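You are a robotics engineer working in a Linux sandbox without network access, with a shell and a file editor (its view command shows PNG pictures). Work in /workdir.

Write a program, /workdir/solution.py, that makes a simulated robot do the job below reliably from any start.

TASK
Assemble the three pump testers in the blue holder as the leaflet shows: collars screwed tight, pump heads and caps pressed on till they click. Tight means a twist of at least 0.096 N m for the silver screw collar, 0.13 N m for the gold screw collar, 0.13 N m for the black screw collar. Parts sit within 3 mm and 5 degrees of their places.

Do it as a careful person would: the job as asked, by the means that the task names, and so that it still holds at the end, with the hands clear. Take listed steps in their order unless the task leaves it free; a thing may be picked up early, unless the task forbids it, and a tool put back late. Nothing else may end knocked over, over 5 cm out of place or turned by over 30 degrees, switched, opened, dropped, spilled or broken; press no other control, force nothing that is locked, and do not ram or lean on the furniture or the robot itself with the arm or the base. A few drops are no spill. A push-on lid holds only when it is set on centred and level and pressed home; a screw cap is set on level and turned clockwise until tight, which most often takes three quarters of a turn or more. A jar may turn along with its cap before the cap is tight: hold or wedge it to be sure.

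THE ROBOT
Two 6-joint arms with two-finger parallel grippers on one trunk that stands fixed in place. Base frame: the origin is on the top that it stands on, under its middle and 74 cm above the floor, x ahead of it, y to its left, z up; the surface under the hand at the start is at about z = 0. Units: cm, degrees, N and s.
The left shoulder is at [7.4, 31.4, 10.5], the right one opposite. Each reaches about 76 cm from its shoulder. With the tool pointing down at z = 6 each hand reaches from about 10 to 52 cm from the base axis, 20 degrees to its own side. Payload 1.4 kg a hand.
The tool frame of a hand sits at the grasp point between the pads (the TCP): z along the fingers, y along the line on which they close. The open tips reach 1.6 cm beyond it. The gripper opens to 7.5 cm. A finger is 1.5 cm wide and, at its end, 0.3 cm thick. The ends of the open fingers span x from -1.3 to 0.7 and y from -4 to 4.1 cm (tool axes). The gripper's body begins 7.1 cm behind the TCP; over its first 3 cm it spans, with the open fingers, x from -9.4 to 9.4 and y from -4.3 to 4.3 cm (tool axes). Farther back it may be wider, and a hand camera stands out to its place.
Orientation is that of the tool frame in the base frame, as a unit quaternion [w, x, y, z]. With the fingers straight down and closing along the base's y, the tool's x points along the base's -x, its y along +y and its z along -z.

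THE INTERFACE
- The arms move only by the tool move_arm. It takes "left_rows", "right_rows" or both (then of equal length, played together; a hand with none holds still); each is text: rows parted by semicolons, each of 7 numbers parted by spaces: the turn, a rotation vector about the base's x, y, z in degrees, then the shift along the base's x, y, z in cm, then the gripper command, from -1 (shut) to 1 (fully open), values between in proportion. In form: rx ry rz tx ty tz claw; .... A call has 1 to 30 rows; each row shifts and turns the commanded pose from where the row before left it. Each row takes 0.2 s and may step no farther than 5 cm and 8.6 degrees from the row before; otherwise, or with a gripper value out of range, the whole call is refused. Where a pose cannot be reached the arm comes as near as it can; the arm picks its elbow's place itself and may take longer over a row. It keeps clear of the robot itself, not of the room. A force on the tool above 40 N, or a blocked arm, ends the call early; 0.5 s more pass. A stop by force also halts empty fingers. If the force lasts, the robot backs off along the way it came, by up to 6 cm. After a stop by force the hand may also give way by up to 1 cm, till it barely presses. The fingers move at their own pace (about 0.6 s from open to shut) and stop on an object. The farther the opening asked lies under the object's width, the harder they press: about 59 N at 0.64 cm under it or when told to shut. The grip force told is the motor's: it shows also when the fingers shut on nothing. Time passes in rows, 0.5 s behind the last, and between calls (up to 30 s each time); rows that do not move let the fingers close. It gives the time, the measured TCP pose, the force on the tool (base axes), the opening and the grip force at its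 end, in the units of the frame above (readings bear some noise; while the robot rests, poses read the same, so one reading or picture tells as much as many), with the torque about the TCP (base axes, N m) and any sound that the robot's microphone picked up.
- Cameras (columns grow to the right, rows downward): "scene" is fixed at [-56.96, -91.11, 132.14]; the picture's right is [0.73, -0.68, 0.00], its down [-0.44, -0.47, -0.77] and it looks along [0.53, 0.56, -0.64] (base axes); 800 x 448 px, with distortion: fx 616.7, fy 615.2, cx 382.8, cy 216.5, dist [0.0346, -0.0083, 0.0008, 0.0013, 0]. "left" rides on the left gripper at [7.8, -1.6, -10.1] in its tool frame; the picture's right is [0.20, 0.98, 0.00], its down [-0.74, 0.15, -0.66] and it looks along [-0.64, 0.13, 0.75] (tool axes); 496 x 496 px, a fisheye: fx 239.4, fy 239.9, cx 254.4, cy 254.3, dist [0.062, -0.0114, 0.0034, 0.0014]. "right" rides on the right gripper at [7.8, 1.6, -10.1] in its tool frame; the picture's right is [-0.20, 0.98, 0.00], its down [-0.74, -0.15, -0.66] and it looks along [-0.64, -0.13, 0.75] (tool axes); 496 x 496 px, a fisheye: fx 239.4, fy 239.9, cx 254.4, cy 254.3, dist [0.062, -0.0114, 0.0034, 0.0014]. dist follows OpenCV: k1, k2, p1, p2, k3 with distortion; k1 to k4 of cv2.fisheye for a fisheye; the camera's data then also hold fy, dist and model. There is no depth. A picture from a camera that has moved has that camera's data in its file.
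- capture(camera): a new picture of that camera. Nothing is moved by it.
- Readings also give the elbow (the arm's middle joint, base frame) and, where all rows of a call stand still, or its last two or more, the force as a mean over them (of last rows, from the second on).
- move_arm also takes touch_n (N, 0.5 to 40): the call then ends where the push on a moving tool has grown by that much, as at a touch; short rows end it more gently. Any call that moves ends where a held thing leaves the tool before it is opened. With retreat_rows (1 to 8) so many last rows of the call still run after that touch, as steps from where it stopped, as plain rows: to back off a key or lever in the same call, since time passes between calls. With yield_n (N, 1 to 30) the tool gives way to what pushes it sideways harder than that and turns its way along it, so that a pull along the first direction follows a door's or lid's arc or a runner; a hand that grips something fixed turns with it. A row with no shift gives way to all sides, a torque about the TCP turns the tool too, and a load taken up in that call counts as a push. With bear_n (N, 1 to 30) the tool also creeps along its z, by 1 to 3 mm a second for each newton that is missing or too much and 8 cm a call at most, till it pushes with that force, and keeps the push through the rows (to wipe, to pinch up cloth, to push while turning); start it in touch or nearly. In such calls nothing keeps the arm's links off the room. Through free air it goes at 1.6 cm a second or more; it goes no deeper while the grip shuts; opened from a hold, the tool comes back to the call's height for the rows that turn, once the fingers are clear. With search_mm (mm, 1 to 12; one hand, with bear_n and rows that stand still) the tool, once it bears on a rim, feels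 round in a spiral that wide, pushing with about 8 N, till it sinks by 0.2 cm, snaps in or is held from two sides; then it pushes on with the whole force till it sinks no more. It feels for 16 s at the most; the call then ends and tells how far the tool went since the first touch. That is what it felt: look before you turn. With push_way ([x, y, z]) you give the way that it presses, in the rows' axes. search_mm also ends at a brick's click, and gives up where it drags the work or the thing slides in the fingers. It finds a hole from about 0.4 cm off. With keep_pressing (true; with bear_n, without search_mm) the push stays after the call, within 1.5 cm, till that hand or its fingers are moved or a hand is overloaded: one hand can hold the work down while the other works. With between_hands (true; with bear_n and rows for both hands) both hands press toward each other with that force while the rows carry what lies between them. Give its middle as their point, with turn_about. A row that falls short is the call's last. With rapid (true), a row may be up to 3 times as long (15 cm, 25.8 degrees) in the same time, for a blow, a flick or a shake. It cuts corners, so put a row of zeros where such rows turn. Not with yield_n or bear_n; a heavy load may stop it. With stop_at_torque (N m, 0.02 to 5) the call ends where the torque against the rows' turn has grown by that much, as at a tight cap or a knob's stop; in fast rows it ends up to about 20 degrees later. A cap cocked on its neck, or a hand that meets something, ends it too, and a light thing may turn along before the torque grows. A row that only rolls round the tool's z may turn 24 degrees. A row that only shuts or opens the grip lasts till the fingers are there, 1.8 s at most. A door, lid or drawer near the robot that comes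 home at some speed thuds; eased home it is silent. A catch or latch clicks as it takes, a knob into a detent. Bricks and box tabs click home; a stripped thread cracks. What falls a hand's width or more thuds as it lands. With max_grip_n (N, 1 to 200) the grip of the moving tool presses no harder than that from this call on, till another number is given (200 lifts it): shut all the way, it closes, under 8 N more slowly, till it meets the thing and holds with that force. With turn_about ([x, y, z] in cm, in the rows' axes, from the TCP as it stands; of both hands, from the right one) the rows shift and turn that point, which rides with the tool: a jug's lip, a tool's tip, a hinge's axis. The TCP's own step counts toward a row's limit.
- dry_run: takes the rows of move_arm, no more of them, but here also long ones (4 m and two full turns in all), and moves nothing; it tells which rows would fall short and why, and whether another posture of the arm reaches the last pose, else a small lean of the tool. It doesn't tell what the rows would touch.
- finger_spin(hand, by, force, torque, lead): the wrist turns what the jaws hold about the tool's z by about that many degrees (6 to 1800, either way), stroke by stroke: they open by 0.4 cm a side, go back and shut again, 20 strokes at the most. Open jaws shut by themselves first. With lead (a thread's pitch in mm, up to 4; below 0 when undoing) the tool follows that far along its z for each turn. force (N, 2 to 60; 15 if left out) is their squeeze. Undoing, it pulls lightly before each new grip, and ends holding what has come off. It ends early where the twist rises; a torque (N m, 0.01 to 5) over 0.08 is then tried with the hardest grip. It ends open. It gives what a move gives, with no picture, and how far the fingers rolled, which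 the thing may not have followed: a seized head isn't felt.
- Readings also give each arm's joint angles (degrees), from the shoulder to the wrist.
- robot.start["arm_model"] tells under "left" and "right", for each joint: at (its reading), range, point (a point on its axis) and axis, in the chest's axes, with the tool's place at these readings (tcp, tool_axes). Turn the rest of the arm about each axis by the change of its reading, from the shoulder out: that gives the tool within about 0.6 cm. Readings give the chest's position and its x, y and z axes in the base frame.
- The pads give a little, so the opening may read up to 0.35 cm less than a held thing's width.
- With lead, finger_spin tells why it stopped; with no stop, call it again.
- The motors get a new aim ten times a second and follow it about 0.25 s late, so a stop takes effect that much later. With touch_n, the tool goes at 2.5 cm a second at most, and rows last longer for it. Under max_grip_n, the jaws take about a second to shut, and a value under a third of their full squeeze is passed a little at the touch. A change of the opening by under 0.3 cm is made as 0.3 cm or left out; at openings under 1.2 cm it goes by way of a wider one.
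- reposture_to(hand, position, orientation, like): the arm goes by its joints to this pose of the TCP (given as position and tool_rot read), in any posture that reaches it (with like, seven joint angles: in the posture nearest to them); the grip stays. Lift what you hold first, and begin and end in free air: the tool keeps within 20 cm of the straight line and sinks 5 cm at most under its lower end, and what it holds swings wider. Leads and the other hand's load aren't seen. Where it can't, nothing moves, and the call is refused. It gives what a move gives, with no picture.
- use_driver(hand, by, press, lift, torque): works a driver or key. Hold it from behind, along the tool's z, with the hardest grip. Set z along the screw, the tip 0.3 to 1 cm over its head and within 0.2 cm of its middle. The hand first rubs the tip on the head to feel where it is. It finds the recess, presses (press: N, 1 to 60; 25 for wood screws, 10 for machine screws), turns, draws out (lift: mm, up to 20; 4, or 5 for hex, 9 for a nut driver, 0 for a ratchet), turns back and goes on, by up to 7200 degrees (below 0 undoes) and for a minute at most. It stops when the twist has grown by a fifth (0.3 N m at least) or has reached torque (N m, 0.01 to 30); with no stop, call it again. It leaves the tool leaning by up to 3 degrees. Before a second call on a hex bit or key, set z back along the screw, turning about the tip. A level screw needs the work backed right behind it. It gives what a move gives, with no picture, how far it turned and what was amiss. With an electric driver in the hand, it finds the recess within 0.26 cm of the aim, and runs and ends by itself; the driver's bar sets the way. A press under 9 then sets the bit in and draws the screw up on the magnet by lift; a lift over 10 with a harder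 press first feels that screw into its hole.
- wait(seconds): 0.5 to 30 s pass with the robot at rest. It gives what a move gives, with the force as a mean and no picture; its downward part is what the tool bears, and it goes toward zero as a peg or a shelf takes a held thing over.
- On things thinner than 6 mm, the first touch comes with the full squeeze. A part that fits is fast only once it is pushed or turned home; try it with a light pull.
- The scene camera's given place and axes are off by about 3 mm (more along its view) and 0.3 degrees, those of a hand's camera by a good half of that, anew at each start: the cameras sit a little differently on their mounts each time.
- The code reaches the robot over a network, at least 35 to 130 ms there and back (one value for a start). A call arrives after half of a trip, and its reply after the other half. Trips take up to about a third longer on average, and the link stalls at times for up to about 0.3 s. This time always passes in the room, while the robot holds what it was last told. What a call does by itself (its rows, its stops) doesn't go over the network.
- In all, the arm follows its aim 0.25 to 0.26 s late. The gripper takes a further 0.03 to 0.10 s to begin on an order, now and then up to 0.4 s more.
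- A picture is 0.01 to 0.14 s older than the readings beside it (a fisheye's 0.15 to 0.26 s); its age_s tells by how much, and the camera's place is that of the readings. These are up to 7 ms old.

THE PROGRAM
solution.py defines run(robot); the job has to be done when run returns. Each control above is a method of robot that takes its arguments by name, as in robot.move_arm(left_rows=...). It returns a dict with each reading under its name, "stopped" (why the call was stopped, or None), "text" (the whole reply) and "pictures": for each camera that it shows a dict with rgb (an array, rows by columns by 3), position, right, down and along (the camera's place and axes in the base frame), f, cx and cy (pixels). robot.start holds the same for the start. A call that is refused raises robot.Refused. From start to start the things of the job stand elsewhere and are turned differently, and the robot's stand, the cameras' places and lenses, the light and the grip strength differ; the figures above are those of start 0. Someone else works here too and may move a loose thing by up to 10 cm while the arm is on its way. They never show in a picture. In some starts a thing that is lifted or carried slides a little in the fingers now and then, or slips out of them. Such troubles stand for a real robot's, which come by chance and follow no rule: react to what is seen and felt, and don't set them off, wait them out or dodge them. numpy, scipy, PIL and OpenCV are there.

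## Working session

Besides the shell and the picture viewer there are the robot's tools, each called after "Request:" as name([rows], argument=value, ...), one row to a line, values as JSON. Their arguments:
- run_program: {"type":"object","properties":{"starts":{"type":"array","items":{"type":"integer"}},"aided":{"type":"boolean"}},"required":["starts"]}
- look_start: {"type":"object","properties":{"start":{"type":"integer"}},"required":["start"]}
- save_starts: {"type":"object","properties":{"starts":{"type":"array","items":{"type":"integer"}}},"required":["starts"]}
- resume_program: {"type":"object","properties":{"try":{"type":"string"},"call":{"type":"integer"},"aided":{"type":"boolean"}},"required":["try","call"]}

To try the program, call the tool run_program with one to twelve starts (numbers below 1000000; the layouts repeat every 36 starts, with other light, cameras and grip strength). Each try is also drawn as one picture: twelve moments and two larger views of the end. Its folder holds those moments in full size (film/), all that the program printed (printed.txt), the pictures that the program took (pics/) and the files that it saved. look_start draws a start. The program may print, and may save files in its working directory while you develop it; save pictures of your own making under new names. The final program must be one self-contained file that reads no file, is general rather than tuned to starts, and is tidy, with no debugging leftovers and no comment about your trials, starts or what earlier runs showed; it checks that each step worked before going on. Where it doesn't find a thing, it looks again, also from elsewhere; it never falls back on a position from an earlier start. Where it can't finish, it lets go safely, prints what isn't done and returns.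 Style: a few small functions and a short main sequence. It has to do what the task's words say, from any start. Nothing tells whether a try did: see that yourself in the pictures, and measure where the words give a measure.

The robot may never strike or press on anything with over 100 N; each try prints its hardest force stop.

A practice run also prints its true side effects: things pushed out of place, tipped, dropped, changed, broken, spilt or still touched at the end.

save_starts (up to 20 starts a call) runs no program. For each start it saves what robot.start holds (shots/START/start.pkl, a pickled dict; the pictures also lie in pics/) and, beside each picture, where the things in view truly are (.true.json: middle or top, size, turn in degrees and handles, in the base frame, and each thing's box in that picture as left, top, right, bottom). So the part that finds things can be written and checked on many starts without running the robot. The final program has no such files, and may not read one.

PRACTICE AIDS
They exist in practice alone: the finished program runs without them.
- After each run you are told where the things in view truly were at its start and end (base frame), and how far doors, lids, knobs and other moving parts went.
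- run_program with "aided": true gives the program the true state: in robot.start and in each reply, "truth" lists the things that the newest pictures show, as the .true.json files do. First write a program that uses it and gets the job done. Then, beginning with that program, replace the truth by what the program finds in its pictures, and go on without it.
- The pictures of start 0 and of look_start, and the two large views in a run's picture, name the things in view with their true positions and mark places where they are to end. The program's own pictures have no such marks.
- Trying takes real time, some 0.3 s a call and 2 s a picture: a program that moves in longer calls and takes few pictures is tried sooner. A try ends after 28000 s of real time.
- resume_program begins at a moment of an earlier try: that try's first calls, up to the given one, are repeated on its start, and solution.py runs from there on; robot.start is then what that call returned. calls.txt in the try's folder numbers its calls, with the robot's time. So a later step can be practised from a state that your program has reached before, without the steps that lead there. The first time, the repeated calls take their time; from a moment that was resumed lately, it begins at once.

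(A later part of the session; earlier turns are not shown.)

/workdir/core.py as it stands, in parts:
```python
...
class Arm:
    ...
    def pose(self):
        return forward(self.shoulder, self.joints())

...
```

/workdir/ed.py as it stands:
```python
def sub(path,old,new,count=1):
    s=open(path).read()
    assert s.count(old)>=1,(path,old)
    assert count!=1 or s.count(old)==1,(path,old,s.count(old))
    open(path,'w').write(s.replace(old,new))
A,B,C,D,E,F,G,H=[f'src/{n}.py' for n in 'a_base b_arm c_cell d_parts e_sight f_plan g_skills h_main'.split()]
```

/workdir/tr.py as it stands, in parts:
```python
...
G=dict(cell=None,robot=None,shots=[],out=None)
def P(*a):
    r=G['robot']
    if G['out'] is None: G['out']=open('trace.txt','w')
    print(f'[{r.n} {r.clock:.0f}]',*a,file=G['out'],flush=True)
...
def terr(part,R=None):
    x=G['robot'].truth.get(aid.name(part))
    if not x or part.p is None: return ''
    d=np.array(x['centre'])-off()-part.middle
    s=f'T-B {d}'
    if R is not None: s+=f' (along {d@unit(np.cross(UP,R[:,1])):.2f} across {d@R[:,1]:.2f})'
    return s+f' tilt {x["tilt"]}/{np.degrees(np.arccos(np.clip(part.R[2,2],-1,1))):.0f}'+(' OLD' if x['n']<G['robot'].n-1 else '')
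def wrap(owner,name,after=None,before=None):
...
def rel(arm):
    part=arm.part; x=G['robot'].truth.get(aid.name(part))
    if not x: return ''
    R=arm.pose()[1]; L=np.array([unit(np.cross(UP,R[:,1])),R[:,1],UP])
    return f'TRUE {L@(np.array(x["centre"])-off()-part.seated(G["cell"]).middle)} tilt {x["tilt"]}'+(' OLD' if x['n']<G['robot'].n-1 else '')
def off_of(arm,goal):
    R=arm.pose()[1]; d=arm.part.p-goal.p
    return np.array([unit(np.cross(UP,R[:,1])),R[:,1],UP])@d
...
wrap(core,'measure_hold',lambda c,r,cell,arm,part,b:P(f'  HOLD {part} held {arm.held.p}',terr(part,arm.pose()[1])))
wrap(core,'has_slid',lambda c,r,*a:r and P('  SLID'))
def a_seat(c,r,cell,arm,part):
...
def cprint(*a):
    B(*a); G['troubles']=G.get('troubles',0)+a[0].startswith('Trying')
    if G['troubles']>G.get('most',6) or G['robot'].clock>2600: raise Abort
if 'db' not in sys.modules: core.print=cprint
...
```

```bash
cd /workdir && python3 - <<'EOF'
from ed import *
sub('tr.py',"G.get('most',6) or G['robot'].clock>2600","G.get('most',9) or G['robot'].clock>3400")
sub('tr.py',"wrap(core,'has_slid',lambda c,r,*a:r and P('  SLID'))","""wrap(core,'has_slid',lambda c,r,cell,arm,**k:P('  SLID' if r else '  still',c,arm.part,terr(arm.part,arm.pose()[1])))
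def a_coax(c,r,arm,goal,gate,drop):
    G['coax']=G.get('coax',0)+1; P(f'  COAX {goal} gate {gate:.2f} -> {r[1]:.2f} {r[1]>drop/2} at {off_of(arm,G["seen"])[:2]}',rel(arm))
wrap(core,'coax',a_coax)
wrap(core,'leave',lambda c,r,cell,part,move:r<1 and P('  leave',part,r,move.index))""")
EOF
cp dev_solution.py solution.py; cat solution.py; python3 -c "import tr"
```

```text
import sys;sys.path.insert(0,'/workdir')
import core,tr
run=tr.guard(core.run)
```

Request:
run_program(starts=[62,84,75,50,51,88,53,54,56,57,58,59], aided=true)

```text
start 62: the program ran to its end; ended at 19 s after 11 calls; force stops 0; side effects: none; picture: runs/035_start62/film.png
truly, at the start (base frame, cm): serum tester bottle middle [23.3, -3.5, 4.1], turned -11.0 degrees; short dip tube pump middle [38.0, 43.0, 8.5], turned -90.0 degrees; foundation tester bottle middle [12.6, -8.6, 4.6], turned 76.0 degrees; medium dip tube pump middle [38.0, 55.0, 8.0], turned -90.0 degrees; cleanser tester bottle middle [36.5, -4.7, 5.3], turned -144.0 degrees; long dip tube pump middle [38.0, 49.0, 7.3], turned -90.0 degrees; silver screw collar middle [34.7, -15.7, 0.9], turned -122.0 degrees; silver pump head middle [11.4, 23.7, 0.8], turned 169.0 degrees; silver rimmed cap middle [19.5, 30.7, 1.4], turned -161.0 degrees; gold screw collar middle [15.7, 11.4, 0.9], turned 78.0 degrees; gold pump head middle [15.3, 46.4, 0.8], turned 96.0 degrees; gold rimmed cap middle [20.3, 20.6, 1.6], turned 40.0 degrees; black screw collar middle [17.7, -18.1, 0.9], turned -41.0 degrees; black pump head middle [23.0, 40.8, 0.8], turned -46.0 degrees; black rimmed cap middle [27.8, -20.2, 1.8], turned 173.0 degrees; tester leaflet middle [51.7, -2.8, 13.3], turned -90.0 degrees
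truly, at the end (base frame, cm): serum tester bottle middle [23.3, -3.5, 4.1], turned -11.0 degrees; short dip tube pump middle [38.0, 43.0, 8.5], turned -90.0 degrees; foundation tester bottle middle [12.6, -8.6, 4.6], turned 76.0 degrees; medium dip tube pump middle [38.0, 55.0, 8.0], turned -90.0 degrees; cleanser tester bottle middle [36.5, -4.7, 5.3], turned -144.0 degrees; long dip tube pump middle [38.0, 49.0, 7.3], turned -90.0 degrees; silver screw collar middle [34.7, -15.7, 0.9], turned -122.0 degrees; silver pump head middle [11.4, 23.7, 0.8], turned 169.0 degrees; silver rimmed cap middle [19.5, 30.7, 1.4], turned -161.0 degrees; gold screw collar middle [15.7, 11.4, 0.9], turned 78.0 degrees; gold pump head middle [15.3, 46.4, 0.8], turned 96.0 degrees; gold rimmed cap middle [20.3, 20.6, 1.6], turned 40.0 degrees; black screw collar middle [17.7, -18.1, 0.9], turned -41.0 degrees; black pump head middle [23.0, 40.8, 0.8], turned -46.0 degrees; black rimmed cap middle [27.8, -20.2, 1.8], turned 173.0 degrees; carton leaflet middle [50.9, 41.0, 13.3], turned 90.0 degrees
Traceback (most recent call last):
  File "/workdir/tr.py", line 125, in run
    try: f(robot)
         ~^^^^^^^
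  File "/workdir/core.py", line 2075, in run
    explore(cell)
    ~~~~~~~^^^^^^
  File "/workdir/tr.py", line 31, in g
    r=f(*a,**k)
  File "/workdir/core.py", line 1964, in explore
    calibrate_arm(cell, arm)
    ~~~~~~~~~~~~~^^^^^^^^^^^
  File "/workdir/core.py", line 949, in calibrate_arm
    cell.go(arm, p[i], R[i])
    ~~~~~~~^^^^^^^^^^^^^^^^^
  File "/workdir/core.py", line 741, in go
    arm.travel(p, R, self.solids(arm))
    ~~~~~~~~~~^^^^^^^^^^^^^^^^^^^^^^^^
  File "/workdir/tr.py", line 31, in g
    r=f(*a,**k)
  File "/workdir/core.py", line 652, in travel
    aims = self.route(inverse(self.shoulder, p, R), solids, margin)
  File "/workdir/core.py", line 643, in route
    if not (barred := self.barred(aims, self.opening)):
                      ~~~~~~~~~~~^^^^^^^^^^^^^^^^^^^^
  File "/workdir/core.py", line 482, in barred
    text = self.robot.dry_run(**self.rows(aims[tried], opening)[1])["text"]
           ~~~~~~~~~~~~~~~~~~^^^^^^^^^^^^^^^^^^^^^^^^^^^^^^^^^^^^^^
  File "/workdir/dv.py", line 18, in call
    if name=='dry_run': s.dry=getattr(s,'dry',0)+1; 'every row' in r['text'] or s.say('  dry',r['text'][:110])
                              ~~~~~~~~~~~~~~~~~~^~
TypeError: unsupported operand type(s) for +: 'function' and 'int'
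[11 18] cpu 0

start 84: the program ran to its end; ended at 18 s after 11 calls; force stops 0; side effects: none; picture: runs/035_start84/film.png
truly, at the start (base frame, cm): serum tester bottle middle [19.3, -45.0, 4.1], turned 176.0 degrees; short dip tube pump middle [38.0, 13.0, 8.5], turned -90.0 degrees; foundation tester bottle middle [27.2, -42.2, 4.6], turned -19.0 degrees; medium dip tube pump middle [38.0, 25.0, 8.0], turned -90.0 degrees; cleanser tester bottle middle [25.2, -35.2, 5.3], turned -105.0 degrees; long dip tube pump middle [38.0, 19.0, 7.3], turned -90.0 degrees; silver screw collar middle [22.3, -54.6, 0.9], turned -145.0 degrees; silver pump head middle [5.4, 12.5, 0.8], turned 131.0 degrees; silver rimmed cap middle [18.4, -5.0, 1.4], turned 95.0 degrees; gold screw collar middle [12.7, -13.1, 0.9], turned 50.0 degrees; gold pump head middle [23.7, -0.7, 0.8], turned -24.0 degrees; gold rimmed cap middle [13.1, 5.5, 1.6], turned 156.0 degrees; black screw collar middle [11.3, -50.3, 0.9], turned 26.0 degrees; black pump head middle [20.2, 20.9, 0.8], turned -147.0 degrees; tester leaflet middle [50.0, -34.2, 13.3], turned -86.0 degrees; carton leaflet middle [50.6, 11.0, 13.3], turned 90.0 degrees
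truly, at the end (base frame, cm): serum tester bottle middle [19.3, -45.0, 4.1], turned 176.0 degrees; short dip tube pump middle [38.0, 13.0, 8.5], turned -90.0 degrees; foundation tester bottle middle [27.2, -42.2, 4.6], turned -19.0 degrees; medium dip tube pump middle [38.0, 25.0, 8.0], turned -90.0 degrees; cleanser tester bottle middle [25.2, -35.2, 5.3], turned -105.0 degrees; long dip tube pump middle [38.0, 19.0, 7.3], turned -90.0 degrees; silver screw collar middle [22.3, -54.6, 0.9], turned -145.0 degrees; silver rimmed cap middle [18.4, -5.0, 1.4], turned 95.0 degrees; gold screw collar middle [12.7, -13.1, 0.9], turned 50.0 degrees; gold pump head middle [23.7, -0.7, 0.8], turned -24.0 degrees; gold rimmed cap middle [13.1, 5.5, 1.6], turned 156.0 degrees; black screw collar middle [11.3, -50.3, 0.9], turned 26.0 degrees; black pump head middle [20.2, 20.9, 0.8], turned -147.0 degrees; black rimmed cap middle [13.4, -23.0, 1.8], turned 96.0 degrees; tester leaflet middle [50.0, -34.2, 13.3], turned -86.0 degrees
Traceback (most recent call last):
  File "/workdir/tr.py", line 125, in run
    try: f(robot)
         ~^^^^^^^
  File "/workdir/core.py", line 2075, in run
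    explore(cell)
    ~~~~~~~^^^^^^
  File "/workdir/tr.py", line 31, in g
    r=f(*a,**k)
  File "/workdir/core.py", line 1964, in explore
    calibrate_arm(cell, arm)
    ~~~~~~~~~~~~~^^^^^^^^^^^
  File "/workdir/core.py", line 949, in calibrate_arm
    cell.go(arm, p[i], R[i])
    ~~~~~~~^^^^^^^^^^^^^^^^^
  File "/workdir/core.py", line 741, in go
    arm.travel(p, R, self.solids(arm))
    ~~~~~~~~~~^^^^^^^^^^^^^^^^^^^^^^^^
  File "/workdir/tr.py", line 31, in g
    r=f(*a,**k)
  File "/workdir/core.py", line 652, in travel
    aims = self.route(inverse(self.shoulder, p, R), solids, margin)
  File "/workdir/core.py", line 643, in route
    if not (barred := self.barred(aims, self.opening)):
                      ~~~~~~~~~~~^^^^^^^^^^^^^^^^^^^^
  File "/workdir/core.py", line 482, in barred
    text = self.robot.dry_run(**self.rows(aims[tried], opening)[1])["text"]
           ~~~~~~~~~~~~~~~~~~^^^^^^^^^^^^^^^^^^^^^^^^^^^^^^^^^^^^^^
  File "/workdir/dv.py", line 18, in call
    if name=='dry_run': s.dry=getattr(s,'dry',0)+1; 'every row' in r['text'] or s.say('  dry',r['text'][:110])
                              ~~~~~~~~~~~~~~~~~~^~
TypeError: unsupported operand type(s) for +: 'function' and 'int'
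[11 17] cpu 0

start 75: the program ran to its end; ended at 18 s after 11 calls; force stops 0; side effects: none; picture: runs/035_start75/film.png
truly, at the start (base frame, cm): serum tester bottle middle [5.9, 15.5, 4.1], turned -11.0 degrees; short dip tube pump middle [38.0, 43.0, 8.5], turned -90.0 degrees; foundation tester bottle middle [22.3, -17.3, 4.6], turned -172.0 degrees; medium dip tube pump middle [38.0, 55.0, 8.0], turned -90.0 degrees; cleanser tester bottle middle [14.9, -17.1, 5.3], turned 123.0 degrees; long dip tube pump middle [38.0, 49.0, 7.3], turned -90.0 degrees; silver screw collar middle [39.6, 13.5, 0.9], turned -94.0 degrees; silver pump head middle [23.6, 10.9, 0.8], turned 111.0 degrees; silver rimmed cap middle [28.4, 42.0, 1.4], turned -167.0 degrees; gold screw collar middle [15.1, 10.1, 0.9], turned 37.0 degrees; gold pump head middle [18.1, 20.4, 0.8], turned -29.0 degrees; gold rimmed cap middle [27.8, 58.3, 1.6], turned 63.0 degrees; black screw collar middle [33.0, -7.8, 0.9], turned -10.0 degrees; black pump head middle [20.6, 43.5, 0.8], turned -114.0 degrees; black rimmed cap middle [12.2, 0.8, 1.8], turned -31.0 degrees; tester leaflet middle [53.6, -4.7, 13.3], turned -89.0 degrees
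truly, at the end (base frame, cm): serum tester bottle middle [5.9, 15.5, 4.1], turned -11.0 degrees; short dip tube pump middle [38.0, 43.0, 8.5], turned -90.0 degrees; foundation tester bottle middle [22.3, -17.3, 4.6], turned -172.0 degrees; medium dip tube pump middle [38.0, 55.0, 8.0], turned -90.0 degrees; cleanser tester bottle middle [14.9, -17.1, 5.3], turned 123.0 degrees; long dip tube pump middle [38.0, 49.0, 7.3], turned -90.0 degrees; silver screw collar middle [39.6, 13.5, 0.9], turned -94.0 degrees; silver pump head middle [23.6, 10.9, 0.8], turned 111.0 degrees; gold screw collar middle [15.1, 10.1, 0.9], turned 37.0 degrees; gold pump head middle [18.1, 20.4, 0.8], turned -29.0 degrees; black screw collar middle [33.0, -7.8, 0.9], turned -10.0 degrees; black rimmed cap middle [12.2, 0.8, 1.8], turned -31.0 degrees; carton leaflet middle [50.6, 41.0, 13.3], turned 90.0 degrees
Traceback (most recent call last):
  File "/workdir/tr.py", line 125, in run
    try: f(robot)
         ~^^^^^^^
  File "/workdir/core.py", line 2075, in run
    explore(cell)
    ~~~~~~~^^^^^^
  File "/workdir/tr.py", line 31, in g
    r=f(*a,**k)
  File "/workdir/core.py", line 1964, in explore
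    calibrate_arm(cell, arm)
    ~~~~~~~~~~~~~^^^^^^^^^^^
  File "/workdir/core.py", line 949, in calibrate_arm
    cell.go(arm, p[i], R[i])
    ~~~~~~~^^^^^^^^^^^^^^^^^
  File "/workdir/core.py", line 741, in go
    arm.travel(p, R, self.solids(arm))
    ~~~~~~~~~~^^^^^^^^^^^^^^^^^^^^^^^^
  File "/workdir/tr.py", line 31, in g
    r=f(*a,**k)
  File "/workdir/core.py", line 652, in travel
    aims = self.route(inverse(self.shoulder, p, R), solids, margin)
  File "/workdir/core.py", line 643, in route
    if not (barred := self.barred(aims, self.opening)):
                      ~~~~~~~~~~~^^^^^^^^^^^^^^^^^^^^
  File "/workdir/core.py", line 482, in barred
    text = self.robot.dry_run(**self.rows(aims[tried], opening)[1])["text"]
           ~~~~~~~~~~~~~~~~~~^^^^^^^^^^^^^^^^^^^^^^^^^^^^^^^^^^^^^^
  File "/workdir/dv.py", line 18, in call
    if name=='dry_run': s.dry=getattr(s,'dry',0)+1; 'every row' in r['text'] or s.say('  dry',r['text'][:110])
                              ~~~~~~~~~~~~~~~~~~^~
TypeError: unsupported operand type(s) for +: 'function' and 'int'
[11 17] cpu 0

start 50: the program ran to its end; ended at 17 s after 11 calls; force stops 0; side effects: none; picture: runs/035_start50/film.png
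truly, at the start (base frame, cm): serum tester bottle middle [40.9, -14.8, 4.1], turned -77.0 degrees; short dip tube pump middle [38.0, 33.0, 8.5], turned -90.0 degrees; foundation tester bottle middle [38.2, -37.6, 4.6], turned -89.0 degrees; medium dip tube pump middle [38.0, 45.0, 8.0], turned -90.0 degrees; cleanser tester bottle middle [30.6, -13.1, 5.3], turned -42.0 degrees; long dip tube pump middle [38.0, 39.0, 7.3], turned -90.0 degrees; silver screw collar middle [20.1, -15.0, 0.9], turned -93.0 degrees; silver pump head middle [20.7, 23.5, 0.8], turned -24.0 degrees; silver rimmed cap middle [19.4, 3.2, 1.4], turned 33.0 degrees; gold screw collar middle [27.2, -29.4, 0.9], turned 114.0 degrees; gold pump head middle [30.6, 55.3, 0.8], turned -65.0 degrees; gold rimmed cap middle [9.9, 14.8, 1.6], turned -94.0 degrees; black screw collar middle [12.2, -2.3, 0.9], turned -93.0 degrees; black pump head middle [20.1, 40.4, 0.8], turned -15.0 degrees; black rimmed cap middle [36.7, -22.5, 1.8], turned 142.0 degrees; tester leaflet middle [54.2, -18.4, 13.3], turned -89.0 degrees
truly, at the end (base frame, cm): serum tester bottle middle [40.9, -14.8, 4.1], turned -77.0 degrees; short dip tube pump middle [38.0, 33.0, 8.5], turned -90.0 degrees; foundation tester bottle middle [38.2, -37.6, 4.6], turned -89.0 degrees; medium dip tube pump middle [38.0, 45.0, 8.0], turned -90.0 degrees; cleanser tester bottle middle [30.6, -13.1, 5.3], turned -42.0 degrees; long dip tube pump middle [38.0, 39.0, 7.3], turned -90.0 degrees; silver screw collar middle [20.1, -15.0, 0.9], turned -93.0 degrees; silver pump head middle [20.7, 23.5, 0.8], turned -24.0 degrees; silver rimmed cap middle [19.4, 3.2, 1.4], turned 33.0 degrees; gold screw collar middle [27.2, -29.4,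 0.9], turned 114.0 degrees; gold pump head middle [30.6, 55.3, 0.8], turned -65.0 degrees; gold rimmed cap middle [9.9, 14.8, 1.6], turned -94.0 degrees; black screw collar middle [12.2, -2.3, 0.9], turned -93.0 degrees; black rimmed cap middle [36.7, -22.5, 1.8], turned 142.0 degrees; carton leaflet middle [50.6, 31.0, 13.3], turned 90.0 degrees
Traceback (most recent call last):
  File "/workdir/tr.py", line 125, in run
    try: f(robot)
         ~^^^^^^^
  File "/workdir/core.py", line 2075, in run
    explore(cell)
    ~~~~~~~^^^^^^
  File "/workdir/tr.py", line 31, in g
    r=f(*a,**k)
  File "/workdir/core.py", line 1964, in explore
    calibrate_arm(cell, arm)
    ~~~~~~~~~~~~~^^^^^^^^^^^
  File "/workdir/core.py", line 949, in calibrate_arm
    cell.go(arm, p[i], R[i])
    ~~~~~~~^^^^^^^^^^^^^^^^^
  File "/workdir/core.py", line 741, in go
    arm.travel(p, R, self.solids(arm))
    ~~~~~~~~~~^^^^^^^^^^^^^^^^^^^^^^^^
  File "/workdir/tr.py", line 31, in g
    r=f(*a,**k)
  File "/workdir/core.py", line 652, in travel
    aims = self.route(inverse(self.shoulder, p, R), solids, margin)
  File "/workdir/core.py", line 643, in route
    if not (barred := self.barred(aims, self.opening)):
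                      ~~~~~~~~~~~^^^^^^^^^^^^^^^^^^^^
  File "/workdir/core.py", line 482, in barred
    text = self.robot.dry_run(**self.rows(aims[tried], opening)[1])["text"]
           ~~~~~~~~~~~~~~~~~~^^^^^^^^^^^^^^^^^^^^^^^^^^^^^^^^^^^^^^
  File "/workdir/dv.py", line 18, in call
    if name=='dry_run': s.dry=getattr(s,'dry',0)+1; 'every row' in r['text'] or s.say('  dry',r['text'][:110])
                              ~~~~~~~~~~~~~~~~~~^~
TypeError: unsupported operand type(s) for +: 'function' and 'int'
[11 17] cpu 0

start 51: the program ran to its end; ended at 17 s after 11 calls; force stops 0; side effects: none; picture: runs/035_start51/film.png
truly, at the start (base frame, cm): serum tester bottle middle [28.5, -27.0, 4.1], turned 174.0 degrees; short dip tube pump middle [38.0, 38.0, 8.5], turned -90.0 degrees; foundation tester bottle middle [22.8, -17.9, 4.6], turned 14.0 degrees; medium dip tube pump middle [38.0, 50.0, 8.0], turned -90.0 degrees; cleanser tester bottle middle [40.0, 2.7, 5.3], turned 73.0 degrees; long dip tube pump middle [38.0, 44.0, 7.3], turned -90.0 degrees; silver screw collar middle [16.0, 11.2, 0.9], turned 40.0 degrees; silver pump head middle [39.7, 8.7, 0.8], turned -47.0 degrees; silver rimmed cap middle [22.6, 11.7, 1.4], turned -173.0 degrees; gold screw collar middle [33.8, -22.1, 0.9], turned 133.0 degrees; gold pump head middle [14.3, 46.4, 0.8], turned 98.0 degrees; gold rimmed cap middle [20.1, 52.5, 1.6], turned 173.0 degrees; black screw collar middle [31.1, -8.0, 0.9], turned 35.0 degrees; black pump head middle [37.5, 15.0, 0.8], turned -63.0 degrees; black rimmed cap middle [10.8, -6.3, 1.8], turned 38.0 degrees; tester leaflet middle [54.5, -11.8, 13.3], turned -89.0 degrees
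truly, at the end (base frame, cm): serum tester bottle middle [28.5, -27.0, 4.1], turned 174.0 degrees; short dip tube pump middle [38.0, 38.0, 8.5], turned -90.0 degrees; foundation tester bottle middle [22.8, -17.9, 4.6], turned 14.0 degrees; medium dip tube pump middle [38.0, 50.0, 8.0], turned -90.0 degrees; cleanser tester bottle middle [40.0, 2.7, 5.3], turned 73.0 degrees; long dip tube pump middle [38.0, 44.0, 7.3], turned -90.0 degrees; silver screw collar middle [16.0, 11.2, 0.9], turned 40.0 degrees; silver pump head middle [39.7, 8.7, 0.8], turned -47.0 degrees; silver rimmed cap middle [22.6, 11.7, 1.4], turned -173.0 degrees; gold screw collar middle [33.8, -22.1, 0.9], turned 133.0 degrees; gold pump head middle [14.3, 46.4, 0.8], turned 98.0 degrees; gold rimmed cap middle [20.1, 52.5, 1.6], turned 173.0 degrees; black screw collar middle [31.1, -8.0, 0.9], turned 35.0 degrees; black pump head middle [37.5, 15.0, 0.8], turned -63.0 degrees; black rimmed cap middle [10.8, -6.3, 1.8], turned 38.0 degrees; carton leaflet middle [50.6, 36.0, 13.3], turned 90.0 degrees
Traceback (most recent call last):
  File "/workdir/tr.py", line 125, in run
    try: f(robot)
         ~^^^^^^^
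  File "/workdir/core.py", line 2075, in run
    explore(cell)
    ~~~~~~~^^^^^^
  File "/workdir/tr.py", line 31, in g
    r=f(*a,**k)
  File "/workdir/core.py", line 1964, in explore
    calibrate_arm(cell, arm)
    ~~~~~~~~~~~~~^^^^^^^^^^^
  File "/workdir/core.py", line 949, in calibrate_arm
    cell.go(arm, p[i], R[i])
    ~~~~~~~^^^^^^^^^^^^^^^^^
  File "/workdir/core.py", line 741, in go
    arm.travel(p, R, self.solids(arm))
    ~~~~~~~~~~^^^^^^^^^^^^^^^^^^^^^^^^
  File "/workdir/tr.py", line 31, in g
    r=f(*a,**k)
  File "/workdir/core.py", line 652, in travel
    aims = self.route(inverse(self.shoulder, p, R), solids, margin)
  File "/workdir/core.py", line 643, in route
    if not (barred := self.barred(aims, self.opening)):
                      ~~~~~~~~~~~^^^^^^^^^^^^^^^^^^^^
  File "/workdir/core.py", line 482, in barred
    text = self.robot.dry_run(**self.rows(aims[tried], opening)[1])["text"]
           ~~~~~~~~~~~~~~~~~~^^^^^^^^^^^^^^^^^^^^^^^^^^^^^^^^^^^^^^
  File "/workdir/dv.py", line 18, in call
    if name=='dry_run': s.dry=getattr(s,'dry',0)+1; 'every row' in r['text'] or s.say('  dry',r['text'][:110])
                              ~~~~~~~~~~~~~~~~~~^~
TypeError: unsupported operand type(s) for +: 'function' and 'int'
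[11 17] cpu 0

start 88: the program ran to its end; ended at 18 s after 11 calls; force stops 0; side effects: none; picture: runs/035_start88/film.png
truly, at the start (base frame, cm): serum tester bottle middle [35.6, -19.6, 4.1], turned 179.0 degrees; short dip tube pump middle [38.0, 33.0, 8.5], turned -90.0 degrees; foundation tester bottle middle [36.2, -11.8, 4.6], turned 146.0 degrees; medium dip tube pump middle [38.0, 45.0, 8.0], turned -90.0 degrees; cleanser tester bottle middle [26.9, -35.9, 5.3], turned 127.0 degrees; silver screw collar middle [16.9, -1.4, 0.9], turned 164.0 degrees; silver pump head middle [21.4, 44.6, 0.8], turned -108.0 degrees; silver rimmed cap middle [18.8, 19.7, 1.4], turned -168.0 degrees; gold screw collar middle [28.1, -26.6, 0.9], turned 149.0 degrees; gold pump head middle [26.2, 57.2, 0.8], turned 64.0 degrees; gold rimmed cap middle [14.7, 6.4, 1.6], turned -168.0 degrees; black screw collar middle [28.4, -16.3, 0.9], turned -4.0 degrees; black pump head middle [20.1, 8.0, 0.8], turned -163.0 degrees; black rimmed cap middle [37.3, 10.4, 1.8], turned 97.0 degrees; tester leaflet middle [53.0, -14.7, 13.3], turned -88.0 degrees; carton leaflet middle [50.6, 31.0, 13.3], turned 90.0 degrees
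truly, at the end (base frame, cm): serum tester bottle middle [35.6, -19.6, 4.1], turned 179.0 degrees; short dip tube pump middle [38.0, 33.0, 8.5], turned -90.0 degrees; foundation tester bottle middle [36.2, -11.8, 4.6], turned 146.0 degrees; medium dip tube pump middle [38.0, 45.0, 8.0], turned -90.0 degrees; cleanser tester bottle middle [26.9, -35.9, 5.3], turned 127.0 degrees; long dip tube pump middle [38.0, 39.0, 7.3], turned -90.0 degrees; silver screw collar middle [16.9, -1.4, 0.9], turned 164.0 degrees; silver pump head middle [21.4, 44.6, 0.8], turned -108.0 degrees; silver rimmed cap middle [18.8, 19.7, 1.4], turned -168.0 degrees; gold screw collar middle [28.1, -26.6, 0.9], turned 149.0 degrees; gold pump head middle [26.2, 57.2, 0.8], turned 64.0 degrees; gold rimmed cap middle [14.7, 6.4, 1.6], turned -168.0 degrees; black screw collar middle [28.4, -16.3, 0.9], turned -4.0 degrees; black pump head middle [20.1, 8.0, 0.8], turned -163.0 degrees; black rimmed cap middle [37.3, 10.4, 1.8], turned 97.0 degrees; carton leaflet middle [50.6, 31.0, 13.3], turned 90.0 degrees
Traceback (most recent call last):
  File "/workdir/tr.py", line 125, in run
    try: f(robot)
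         ~^^^^^^^
  File "/workdir/core.py", line 2075, in run
    explore(cell)
    ~~~~~~~^^^^^^
  File "/workdir/tr.py", line 31, in g
    r=f(*a,**k)
  File "/workdir/core.py", line 1964, in explore
    calibrate_arm(cell, arm)
    ~~~~~~~~~~~~~^^^^^^^^^^^
  File "/workdir/core.py", line 949, in calibrate_arm
    cell.go(arm, p[i], R[i])
    ~~~~~~~^^^^^^^^^^^^^^^^^
  File "/workdir/core.py", line 741, in go
    arm.travel(p, R, self.solids(arm))
    ~~~~~~~~~~^^^^^^^^^^^^^^^^^^^^^^^^
  File "/workdir/tr.py", line 31, in g
    r=f(*a,**k)
  File "/workdir/core.py", line 652, in travel
    aims = self.route(inverse(self.shoulder, p, R), solids, margin)
  File "/workdir/core.py", line 643, in route
    if not (barred := self.barred(aims, self.opening)):
                      ~~~~~~~~~~~^^^^^^^^^^^^^^^^^^^^
  File "/workdir/core.py", line 482, in barred
    text = self.robot.dry_run(**self.rows(aims[tried], opening)[1])["text"]
           ~~~~~~~~~~~~~~~~~~^^^^^^^^^^^^^^^^^^^^^^^^^^^^^^^^^^^^^^
  File "/workdir/dv.py", line 18, in call
    if name=='dry_run': s.dry=getattr(s,'dry',0)+1; 'every row' in r['text'] or s.say('  dry',r['text'][:110])
                              ~~~~~~~~~~~~~~~~~~^~
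TypeError: unsupported operand type(s) for +: 'function' and 'int'
[11 17] cpu 0

start 53: the program ran to its end; ended at 16 s after 11 calls; force stops 0; side effects: none; picture: runs/035_start53/film.png
truly, at the start (base frame, cm): serum tester bottle middle [19.9, -22.6, 4.1], turned 12.0 degrees; short dip tube pump middle [38.0, 23.0, 8.5], turned -90.0 degrees; foundation tester bottle middle [39.4, -8.6, 4.6], turned -149.0 degrees; medium dip tube pump middle [38.0, 35.0, 8.0], turned -90.0 degrees; cleanser tester bottle middle [27.7, -21.7, 5.3], turned -37.0 degrees; long dip tube pump middle [38.0, 29.0, 7.3], turned -90.0 degrees; silver screw collar middle [20.9, -44.1, 0.9], turned 148.0 degrees; silver pump head middle [13.3, 0.7, 0.8], turned 92.0 degrees; silver rimmed cap middle [10.5, 9.2, 1.4], turned -15.0 degrees; gold screw collar middle [17.6, -3.9, 0.9], turned -85.0 degrees; gold pump head middle [29.8, 21.4, 0.8], turned 117.0 degrees; gold rimmed cap middle [19.5, 31.0, 1.6], turned 8.0 degrees; black screw collar middle [29.2, -28.0, 0.9], turned -9.0 degrees; black pump head middle [31.8, 17.5, 0.8], turned -76.0 degrees; black rimmed cap middle [19.7, 3.3, 1.8], turned -38.0 degrees; tester leaflet middle [54.5, -28.7, 13.3], turned -88.0 degrees
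truly, at the end (base frame, cm): serum tester bottle middle [19.9, -22.6, 4.1], turned 12.0 degrees; short dip tube pump middle [38.0, 23.0, 8.5], turned -90.0 degrees; foundation tester bottle middle [39.4, -8.6, 4.6], turned -149.0 degrees; medium dip tube pump middle [38.0, 35.0, 8.0], turned -90.0 degrees; cleanser tester bottle middle [27.7, -21.7, 5.3], turned -37.0 degrees; long dip tube pump middle [38.0, 29.0, 7.3], turned -90.0 degrees; silver screw collar middle [20.9, -44.1, 0.9], turned 148.0 degrees; silver pump head middle [13.3, 0.7, 0.8], turned 92.0 degrees; silver rimmed cap middle [10.5, 9.2, 1.4], turned -15.0 degrees; gold screw collar middle [17.6, -3.9, 0.9], turned -85.0 degrees; gold pump head middle [29.8, 21.4, 0.8], turned 117.0 degrees; gold rimmed cap middle [19.5, 31.0, 1.6], turned 8.0 degrees; black screw collar middle [29.2, -28.0, 0.9], turned -9.0 degrees; black pump head middle [31.8, 17.5, 0.8], turned -76.0 degrees; black rimmed cap middle [19.7, 3.3, 1.8], turned -38.0 degrees; tester leaflet middle [54.5, -28.7, 13.3], turned -88.0 degrees
Traceback (most recent call last):
  File "/workdir/tr.py", line 125, in run
    try: f(robot)
         ~^^^^^^^
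  File "/workdir/core.py", line 2075, in run
    explore(cell)
    ~~~~~~~^^^^^^
  File "/workdir/tr.py", line 31, in g
    r=f(*a,**k)
  File "/workdir/core.py", line 1964, in explore
    calibrate_arm(cell, arm)
    ~~~~~~~~~~~~~^^^^^^^^^^^
  File "/workdir/core.py", line 949, in calibrate_arm
    cell.go(arm, p[i], R[i])
    ~~~~~~~^^^^^^^^^^^^^^^^^
  File "/workdir/core.py", line 741, in go
    arm.travel(p, R, self.solids(arm))
    ~~~~~~~~~~^^^^^^^^^^^^^^^^^^^^^^^^
  File "/workdir/tr.py", line 31, in g
    r=f(*a,**k)
  File "/workdir/core.py", line 652, in travel
    aims = self.route(inverse(self.shoulder, p, R), solids, margin)
  File "/workdir/core.py", line 643, in route
    if not (barred := self.barred(aims, self.opening)):
                      ~~~~~~~~~~~^^^^^^^^^^^^^^^^^^^^
  File "/workdir/core.py", line 482, in barred
    text = self.robot.dry_run(**self.rows(aims[tried], opening)[1])["text"]
           ~~~~~~~~~~~~~~~~~~^^^^^^^^^^^^^^^^^^^^^^^^^^^^^^^^^^^^^^
  File "/workdir/dv.py", line 18, in call
    if name=='dry_run': s.dry=getattr(s,'dry',0)+1; 'every row' in r['text'] or s.say('  dry',r['text'][:110])
                              ~~~~~~~~~~~~~~~~~~^~
TypeError: unsupported operand type(s) for +: 'function' and 'int'
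[11 16] cpu 0

start 54: the program ran to its end; ended at 17 s after 11 calls; force stops 0; side effects: none; picture: runs/035_start54/film.png
truly, at the start (base frame, cm): serum tester bottle middle [11.3, -8.7, 4.1], turned -57.0 degrees; short dip tube pump middle [38.0, 43.0, 8.5], turned -90.0 degrees; foundation tester bottle middle [32.7, -35.1, 4.6], turned -17.0 degrees; medium dip tube pump middle [38.0, 55.0, 8.0], turned -90.0 degrees; cleanser tester bottle middle [31.9, -14.2, 5.3], turned -167.0 degrees; long dip tube pump middle [38.0, 49.0, 7.3], turned -90.0 degrees; silver screw collar middle [24.4, 9.0, 0.9], turned 127.0 degrees; silver pump head middle [23.9, 27.0, 0.8], turned 106.0 degrees; silver rimmed cap middle [14.0, 41.4, 1.4], turned -117.0 degrees; gold screw collar middle [36.9, -2.4, 0.9], turned -7.0 degrees; gold pump head middle [27.1, 38.3, 0.8], turned -128.0 degrees; gold rimmed cap middle [29.9, 46.6, 1.6], turned -66.0 degrees; black screw collar middle [28.5, -26.2, 0.9], turned 126.0 degrees; black pump head middle [38.5, 12.8, 0.8], turned 175.0 degrees; black rimmed cap middle [11.6, 3.1, 1.8], turned 142.0 degrees; tester leaflet middle [54.0, -3.3, 13.3], turned -92.0 degrees
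truly, at the end (base frame, cm): serum tester bottle middle [11.3, -8.7, 4.1], turned -57.0 degrees; short dip tube pump middle [38.0, 43.0, 8.5], turned -90.0 degrees; foundation tester bottle middle [32.7, -35.1, 4.6], turned -17.0 degrees; medium dip tube pump middle [38.0, 55.0, 8.0], turned -90.0 degrees; cleanser tester bottle middle [31.9, -14.2, 5.3], turned -167.0 degrees; long dip tube pump middle [38.0, 49.0, 7.3], turned -90.0 degrees; silver screw collar middle [24.4, 9.0, 0.9], turned 127.0 degrees; silver pump head middle [23.9, 27.0, 0.8], turned 106.0 degrees; silver rimmed cap middle [14.0, 41.4, 1.4], turned -117.0 degrees; gold screw collar middle [36.9, -2.4, 0.9], turned -7.0 degrees; gold rimmed cap middle [29.9, 46.6, 1.6], turned -66.0 degrees; black screw collar middle [28.5, -26.2, 0.9], turned 126.0 degrees; black pump head middle [38.5, 12.8, 0.8], turned 175.0 degrees; black rimmed cap middle [11.6, 3.1, 1.8], turned 142.0 degrees; carton leaflet middle [50.6, 41.0, 13.3], turned 90.0 degrees
Traceback (most recent call last):
  File "/workdir/tr.py", line 125, in run
    try: f(robot)
         ~^^^^^^^
  File "/workdir/core.py", line 2075, in run
    explore(cell)
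    ~~~~~~~^^^^^^
  File "/workdir/tr.py", line 31, in g
    r=f(*a,**k)
  File "/workdir/core.py", line 1964, in explore
    calibrate_arm(cell, arm)
    ~~~~~~~~~~~~~^^^^^^^^^^^
  File "/workdir/core.py", line 949, in calibrate_arm
    cell.go(arm, p[i], R[i])
    ~~~~~~~^^^^^^^^^^^^^^^^^
  File "/workdir/core.py", line 741, in go
    arm.travel(p, R, self.solids(arm))
    ~~~~~~~~~~^^^^^^^^^^^^^^^^^^^^^^^^
  File "/workdir/tr.py", line 31, in g
    r=f(*a,**k)
  File "/workdir/core.py", line 652, in travel
    aims = self.route(inverse(self.shoulder, p, R), solids, margin)
  File "/workdir/core.py", line 643, in route
    if not (barred := self.barred(aims, self.opening)):
                      ~~~~~~~~~~~^^^^^^^^^^^^^^^^^^^^
  File "/workdir/core.py", line 482, in barred
    text = self.robot.dry_run(**self.rows(aims[tried], opening)[1])["text"]
           ~~~~~~~~~~~~~~~~~~^^^^^^^^^^^^^^^^^^^^^^^^^^^^^^^^^^^^^^
  File "/workdir/dv.py", line 18, in call
    if name=='dry_run': s.dry=getattr(s,'dry',0)+1; 'every row' in r['text'] or s.say('  dry',r['text'][:110])
                              ~~~~~~~~~~~~~~~~~~^~
TypeError: unsupported operand type(s) for +: 'function' and 'int'
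[11 17] cpu 0

start 56: the program ran to its end; ended at 17 s after 11 calls; force stops 0; side effects: none; picture: runs/035_start56/film.png
truly, at the start (base frame, cm): serum tester bottle middle [25.5, -31.2, 4.1], turned 74.0 degrees; short dip tube pump middle [38.0, 33.0, 8.5], turned -90.0 degrees; foundation tester bottle middle [32.3, -22.7, 4.6], turned -59.0 degrees; medium dip tube pump middle [38.0, 45.0, 8.0], turned -90.0 degrees; cleanser tester bottle middle [21.0, 9.1, 5.3], turned 24.0 degrees; long dip tube pump middle [38.0, 39.0, 7.3], turned -90.0 degrees; silver screw collar middle [30.8, -31.4, 0.9], turned -28.0 degrees; silver rimmed cap middle [8.9, 43.2, 1.4], turned 35.0 degrees; gold screw collar middle [20.5, -5.0, 0.9], turned -76.0 degrees; gold pump head middle [25.2, 38.3, 0.8], turned -176.0 degrees; gold rimmed cap middle [9.2, 10.5, 1.6], turned 127.0 degrees; black screw collar middle [16.6, 1.7, 0.9], turned 76.0 degrees; black pump head middle [21.4, 25.7, 0.8], turned -4.0 degrees; black rimmed cap middle [27.6, -13.9, 1.8], turned 109.0 degrees; tester leaflet middle [53.4, -15.0, 13.3], turned -90.0 degrees; carton leaflet middle [50.6, 31.0, 13.3], turned 90.0 degrees
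truly, at the end (base frame, cm): serum tester bottle middle [25.5, -31.2, 4.1], turned 74.0 degrees; short dip tube pump middle [38.0, 33.0, 8.5], turned -90.0 degrees; foundation tester bottle middle [32.3, -22.7, 4.6], turned -59.0 degrees; medium dip tube pump middle [38.0, 45.0, 8.0], turned -90.0 degrees; cleanser tester bottle middle [21.0, 9.1, 5.3], turned 24.0 degrees; long dip tube pump middle [38.0, 39.0, 7.3], turned -90.0 degrees; silver screw collar middle [30.8, -31.4, 0.9], turned -28.0 degrees; silver rimmed cap middle [8.9, 43.2, 1.4], turned 35.0 degrees; gold screw collar middle [20.5, -5.0, 0.9], turned -76.0 degrees; gold rimmed cap middle [9.2, 10.5, 1.6], turned 127.0 degrees; black screw collar middle [16.6, 1.7, 0.9], turned 76.0 degrees; black pump head middle [21.4, 25.7, 0.8], turned -4.0 degrees; black rimmed cap middle [27.6, -13.9, 1.8], turned 109.0 degrees; carton leaflet middle [50.6, 31.0, 13.3], turned 90.0 degrees
Traceback (most recent call last):
  File "/workdir/tr.py", line 125, in run
    try: f(robot)
         ~^^^^^^^
  File "/workdir/core.py", line 2075, in run
    explore(cell)
    ~~~~~~~^^^^^^
  File "/workdir/tr.py", line 31, in g
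    r=f(*a,**k)
  File "/workdir/core.py", line 1964, in explore
    calibrate_arm(cell, arm)
    ~~~~~~~~~~~~~^^^^^^^^^^^
  File "/workdir/core.py", line 949, in calibrate_arm
    cell.go(arm, p[i], R[i])
    ~~~~~~~^^^^^^^^^^^^^^^^^
  File "/workdir/core.py", line 741, in go
    arm.travel(p, R, self.solids(arm))
    ~~~~~~~~~~^^^^^^^^^^^^^^^^^^^^^^^^
  File "/workdir/tr.py", line 31, in g
    r=f(*a,**k)
  File "/workdir/core.py", line 652, in travel
    aims = self.route(inverse(self.shoulder, p, R), solids, margin)
  File "/workdir/core.py", line 643, in route
    if not (barred := self.barred(aims, self.opening)):
                      ~~~~~~~~~~~^^^^^^^^^^^^^^^^^^^^
  File "/workdir/core.py", line 482, in barred
    text = self.robot.dry_run(**self.rows(aims[tried], opening)[1])["text"]
           ~~~~~~~~~~~~~~~~~~^^^^^^^^^^^^^^^^^^^^^^^^^^^^^^^^^^^^^^
  File "/workdir/dv.py", line 18, in call
    if name=='dry_run': s.dry=getattr(s,'dry',0)+1; 'every row' in r['text'] or s.say('  dry',r['text'][:110])
                              ~~~~~~~~~~~~~~~~~~^~
TypeError: unsupported operand type(s) for +: 'function' and 'int'
[11 16] cpu 0

start 57: the program ran to its end; ended at 17 s after 11 calls; force stops 0; side effects: none; picture: runs/035_start57/film.png
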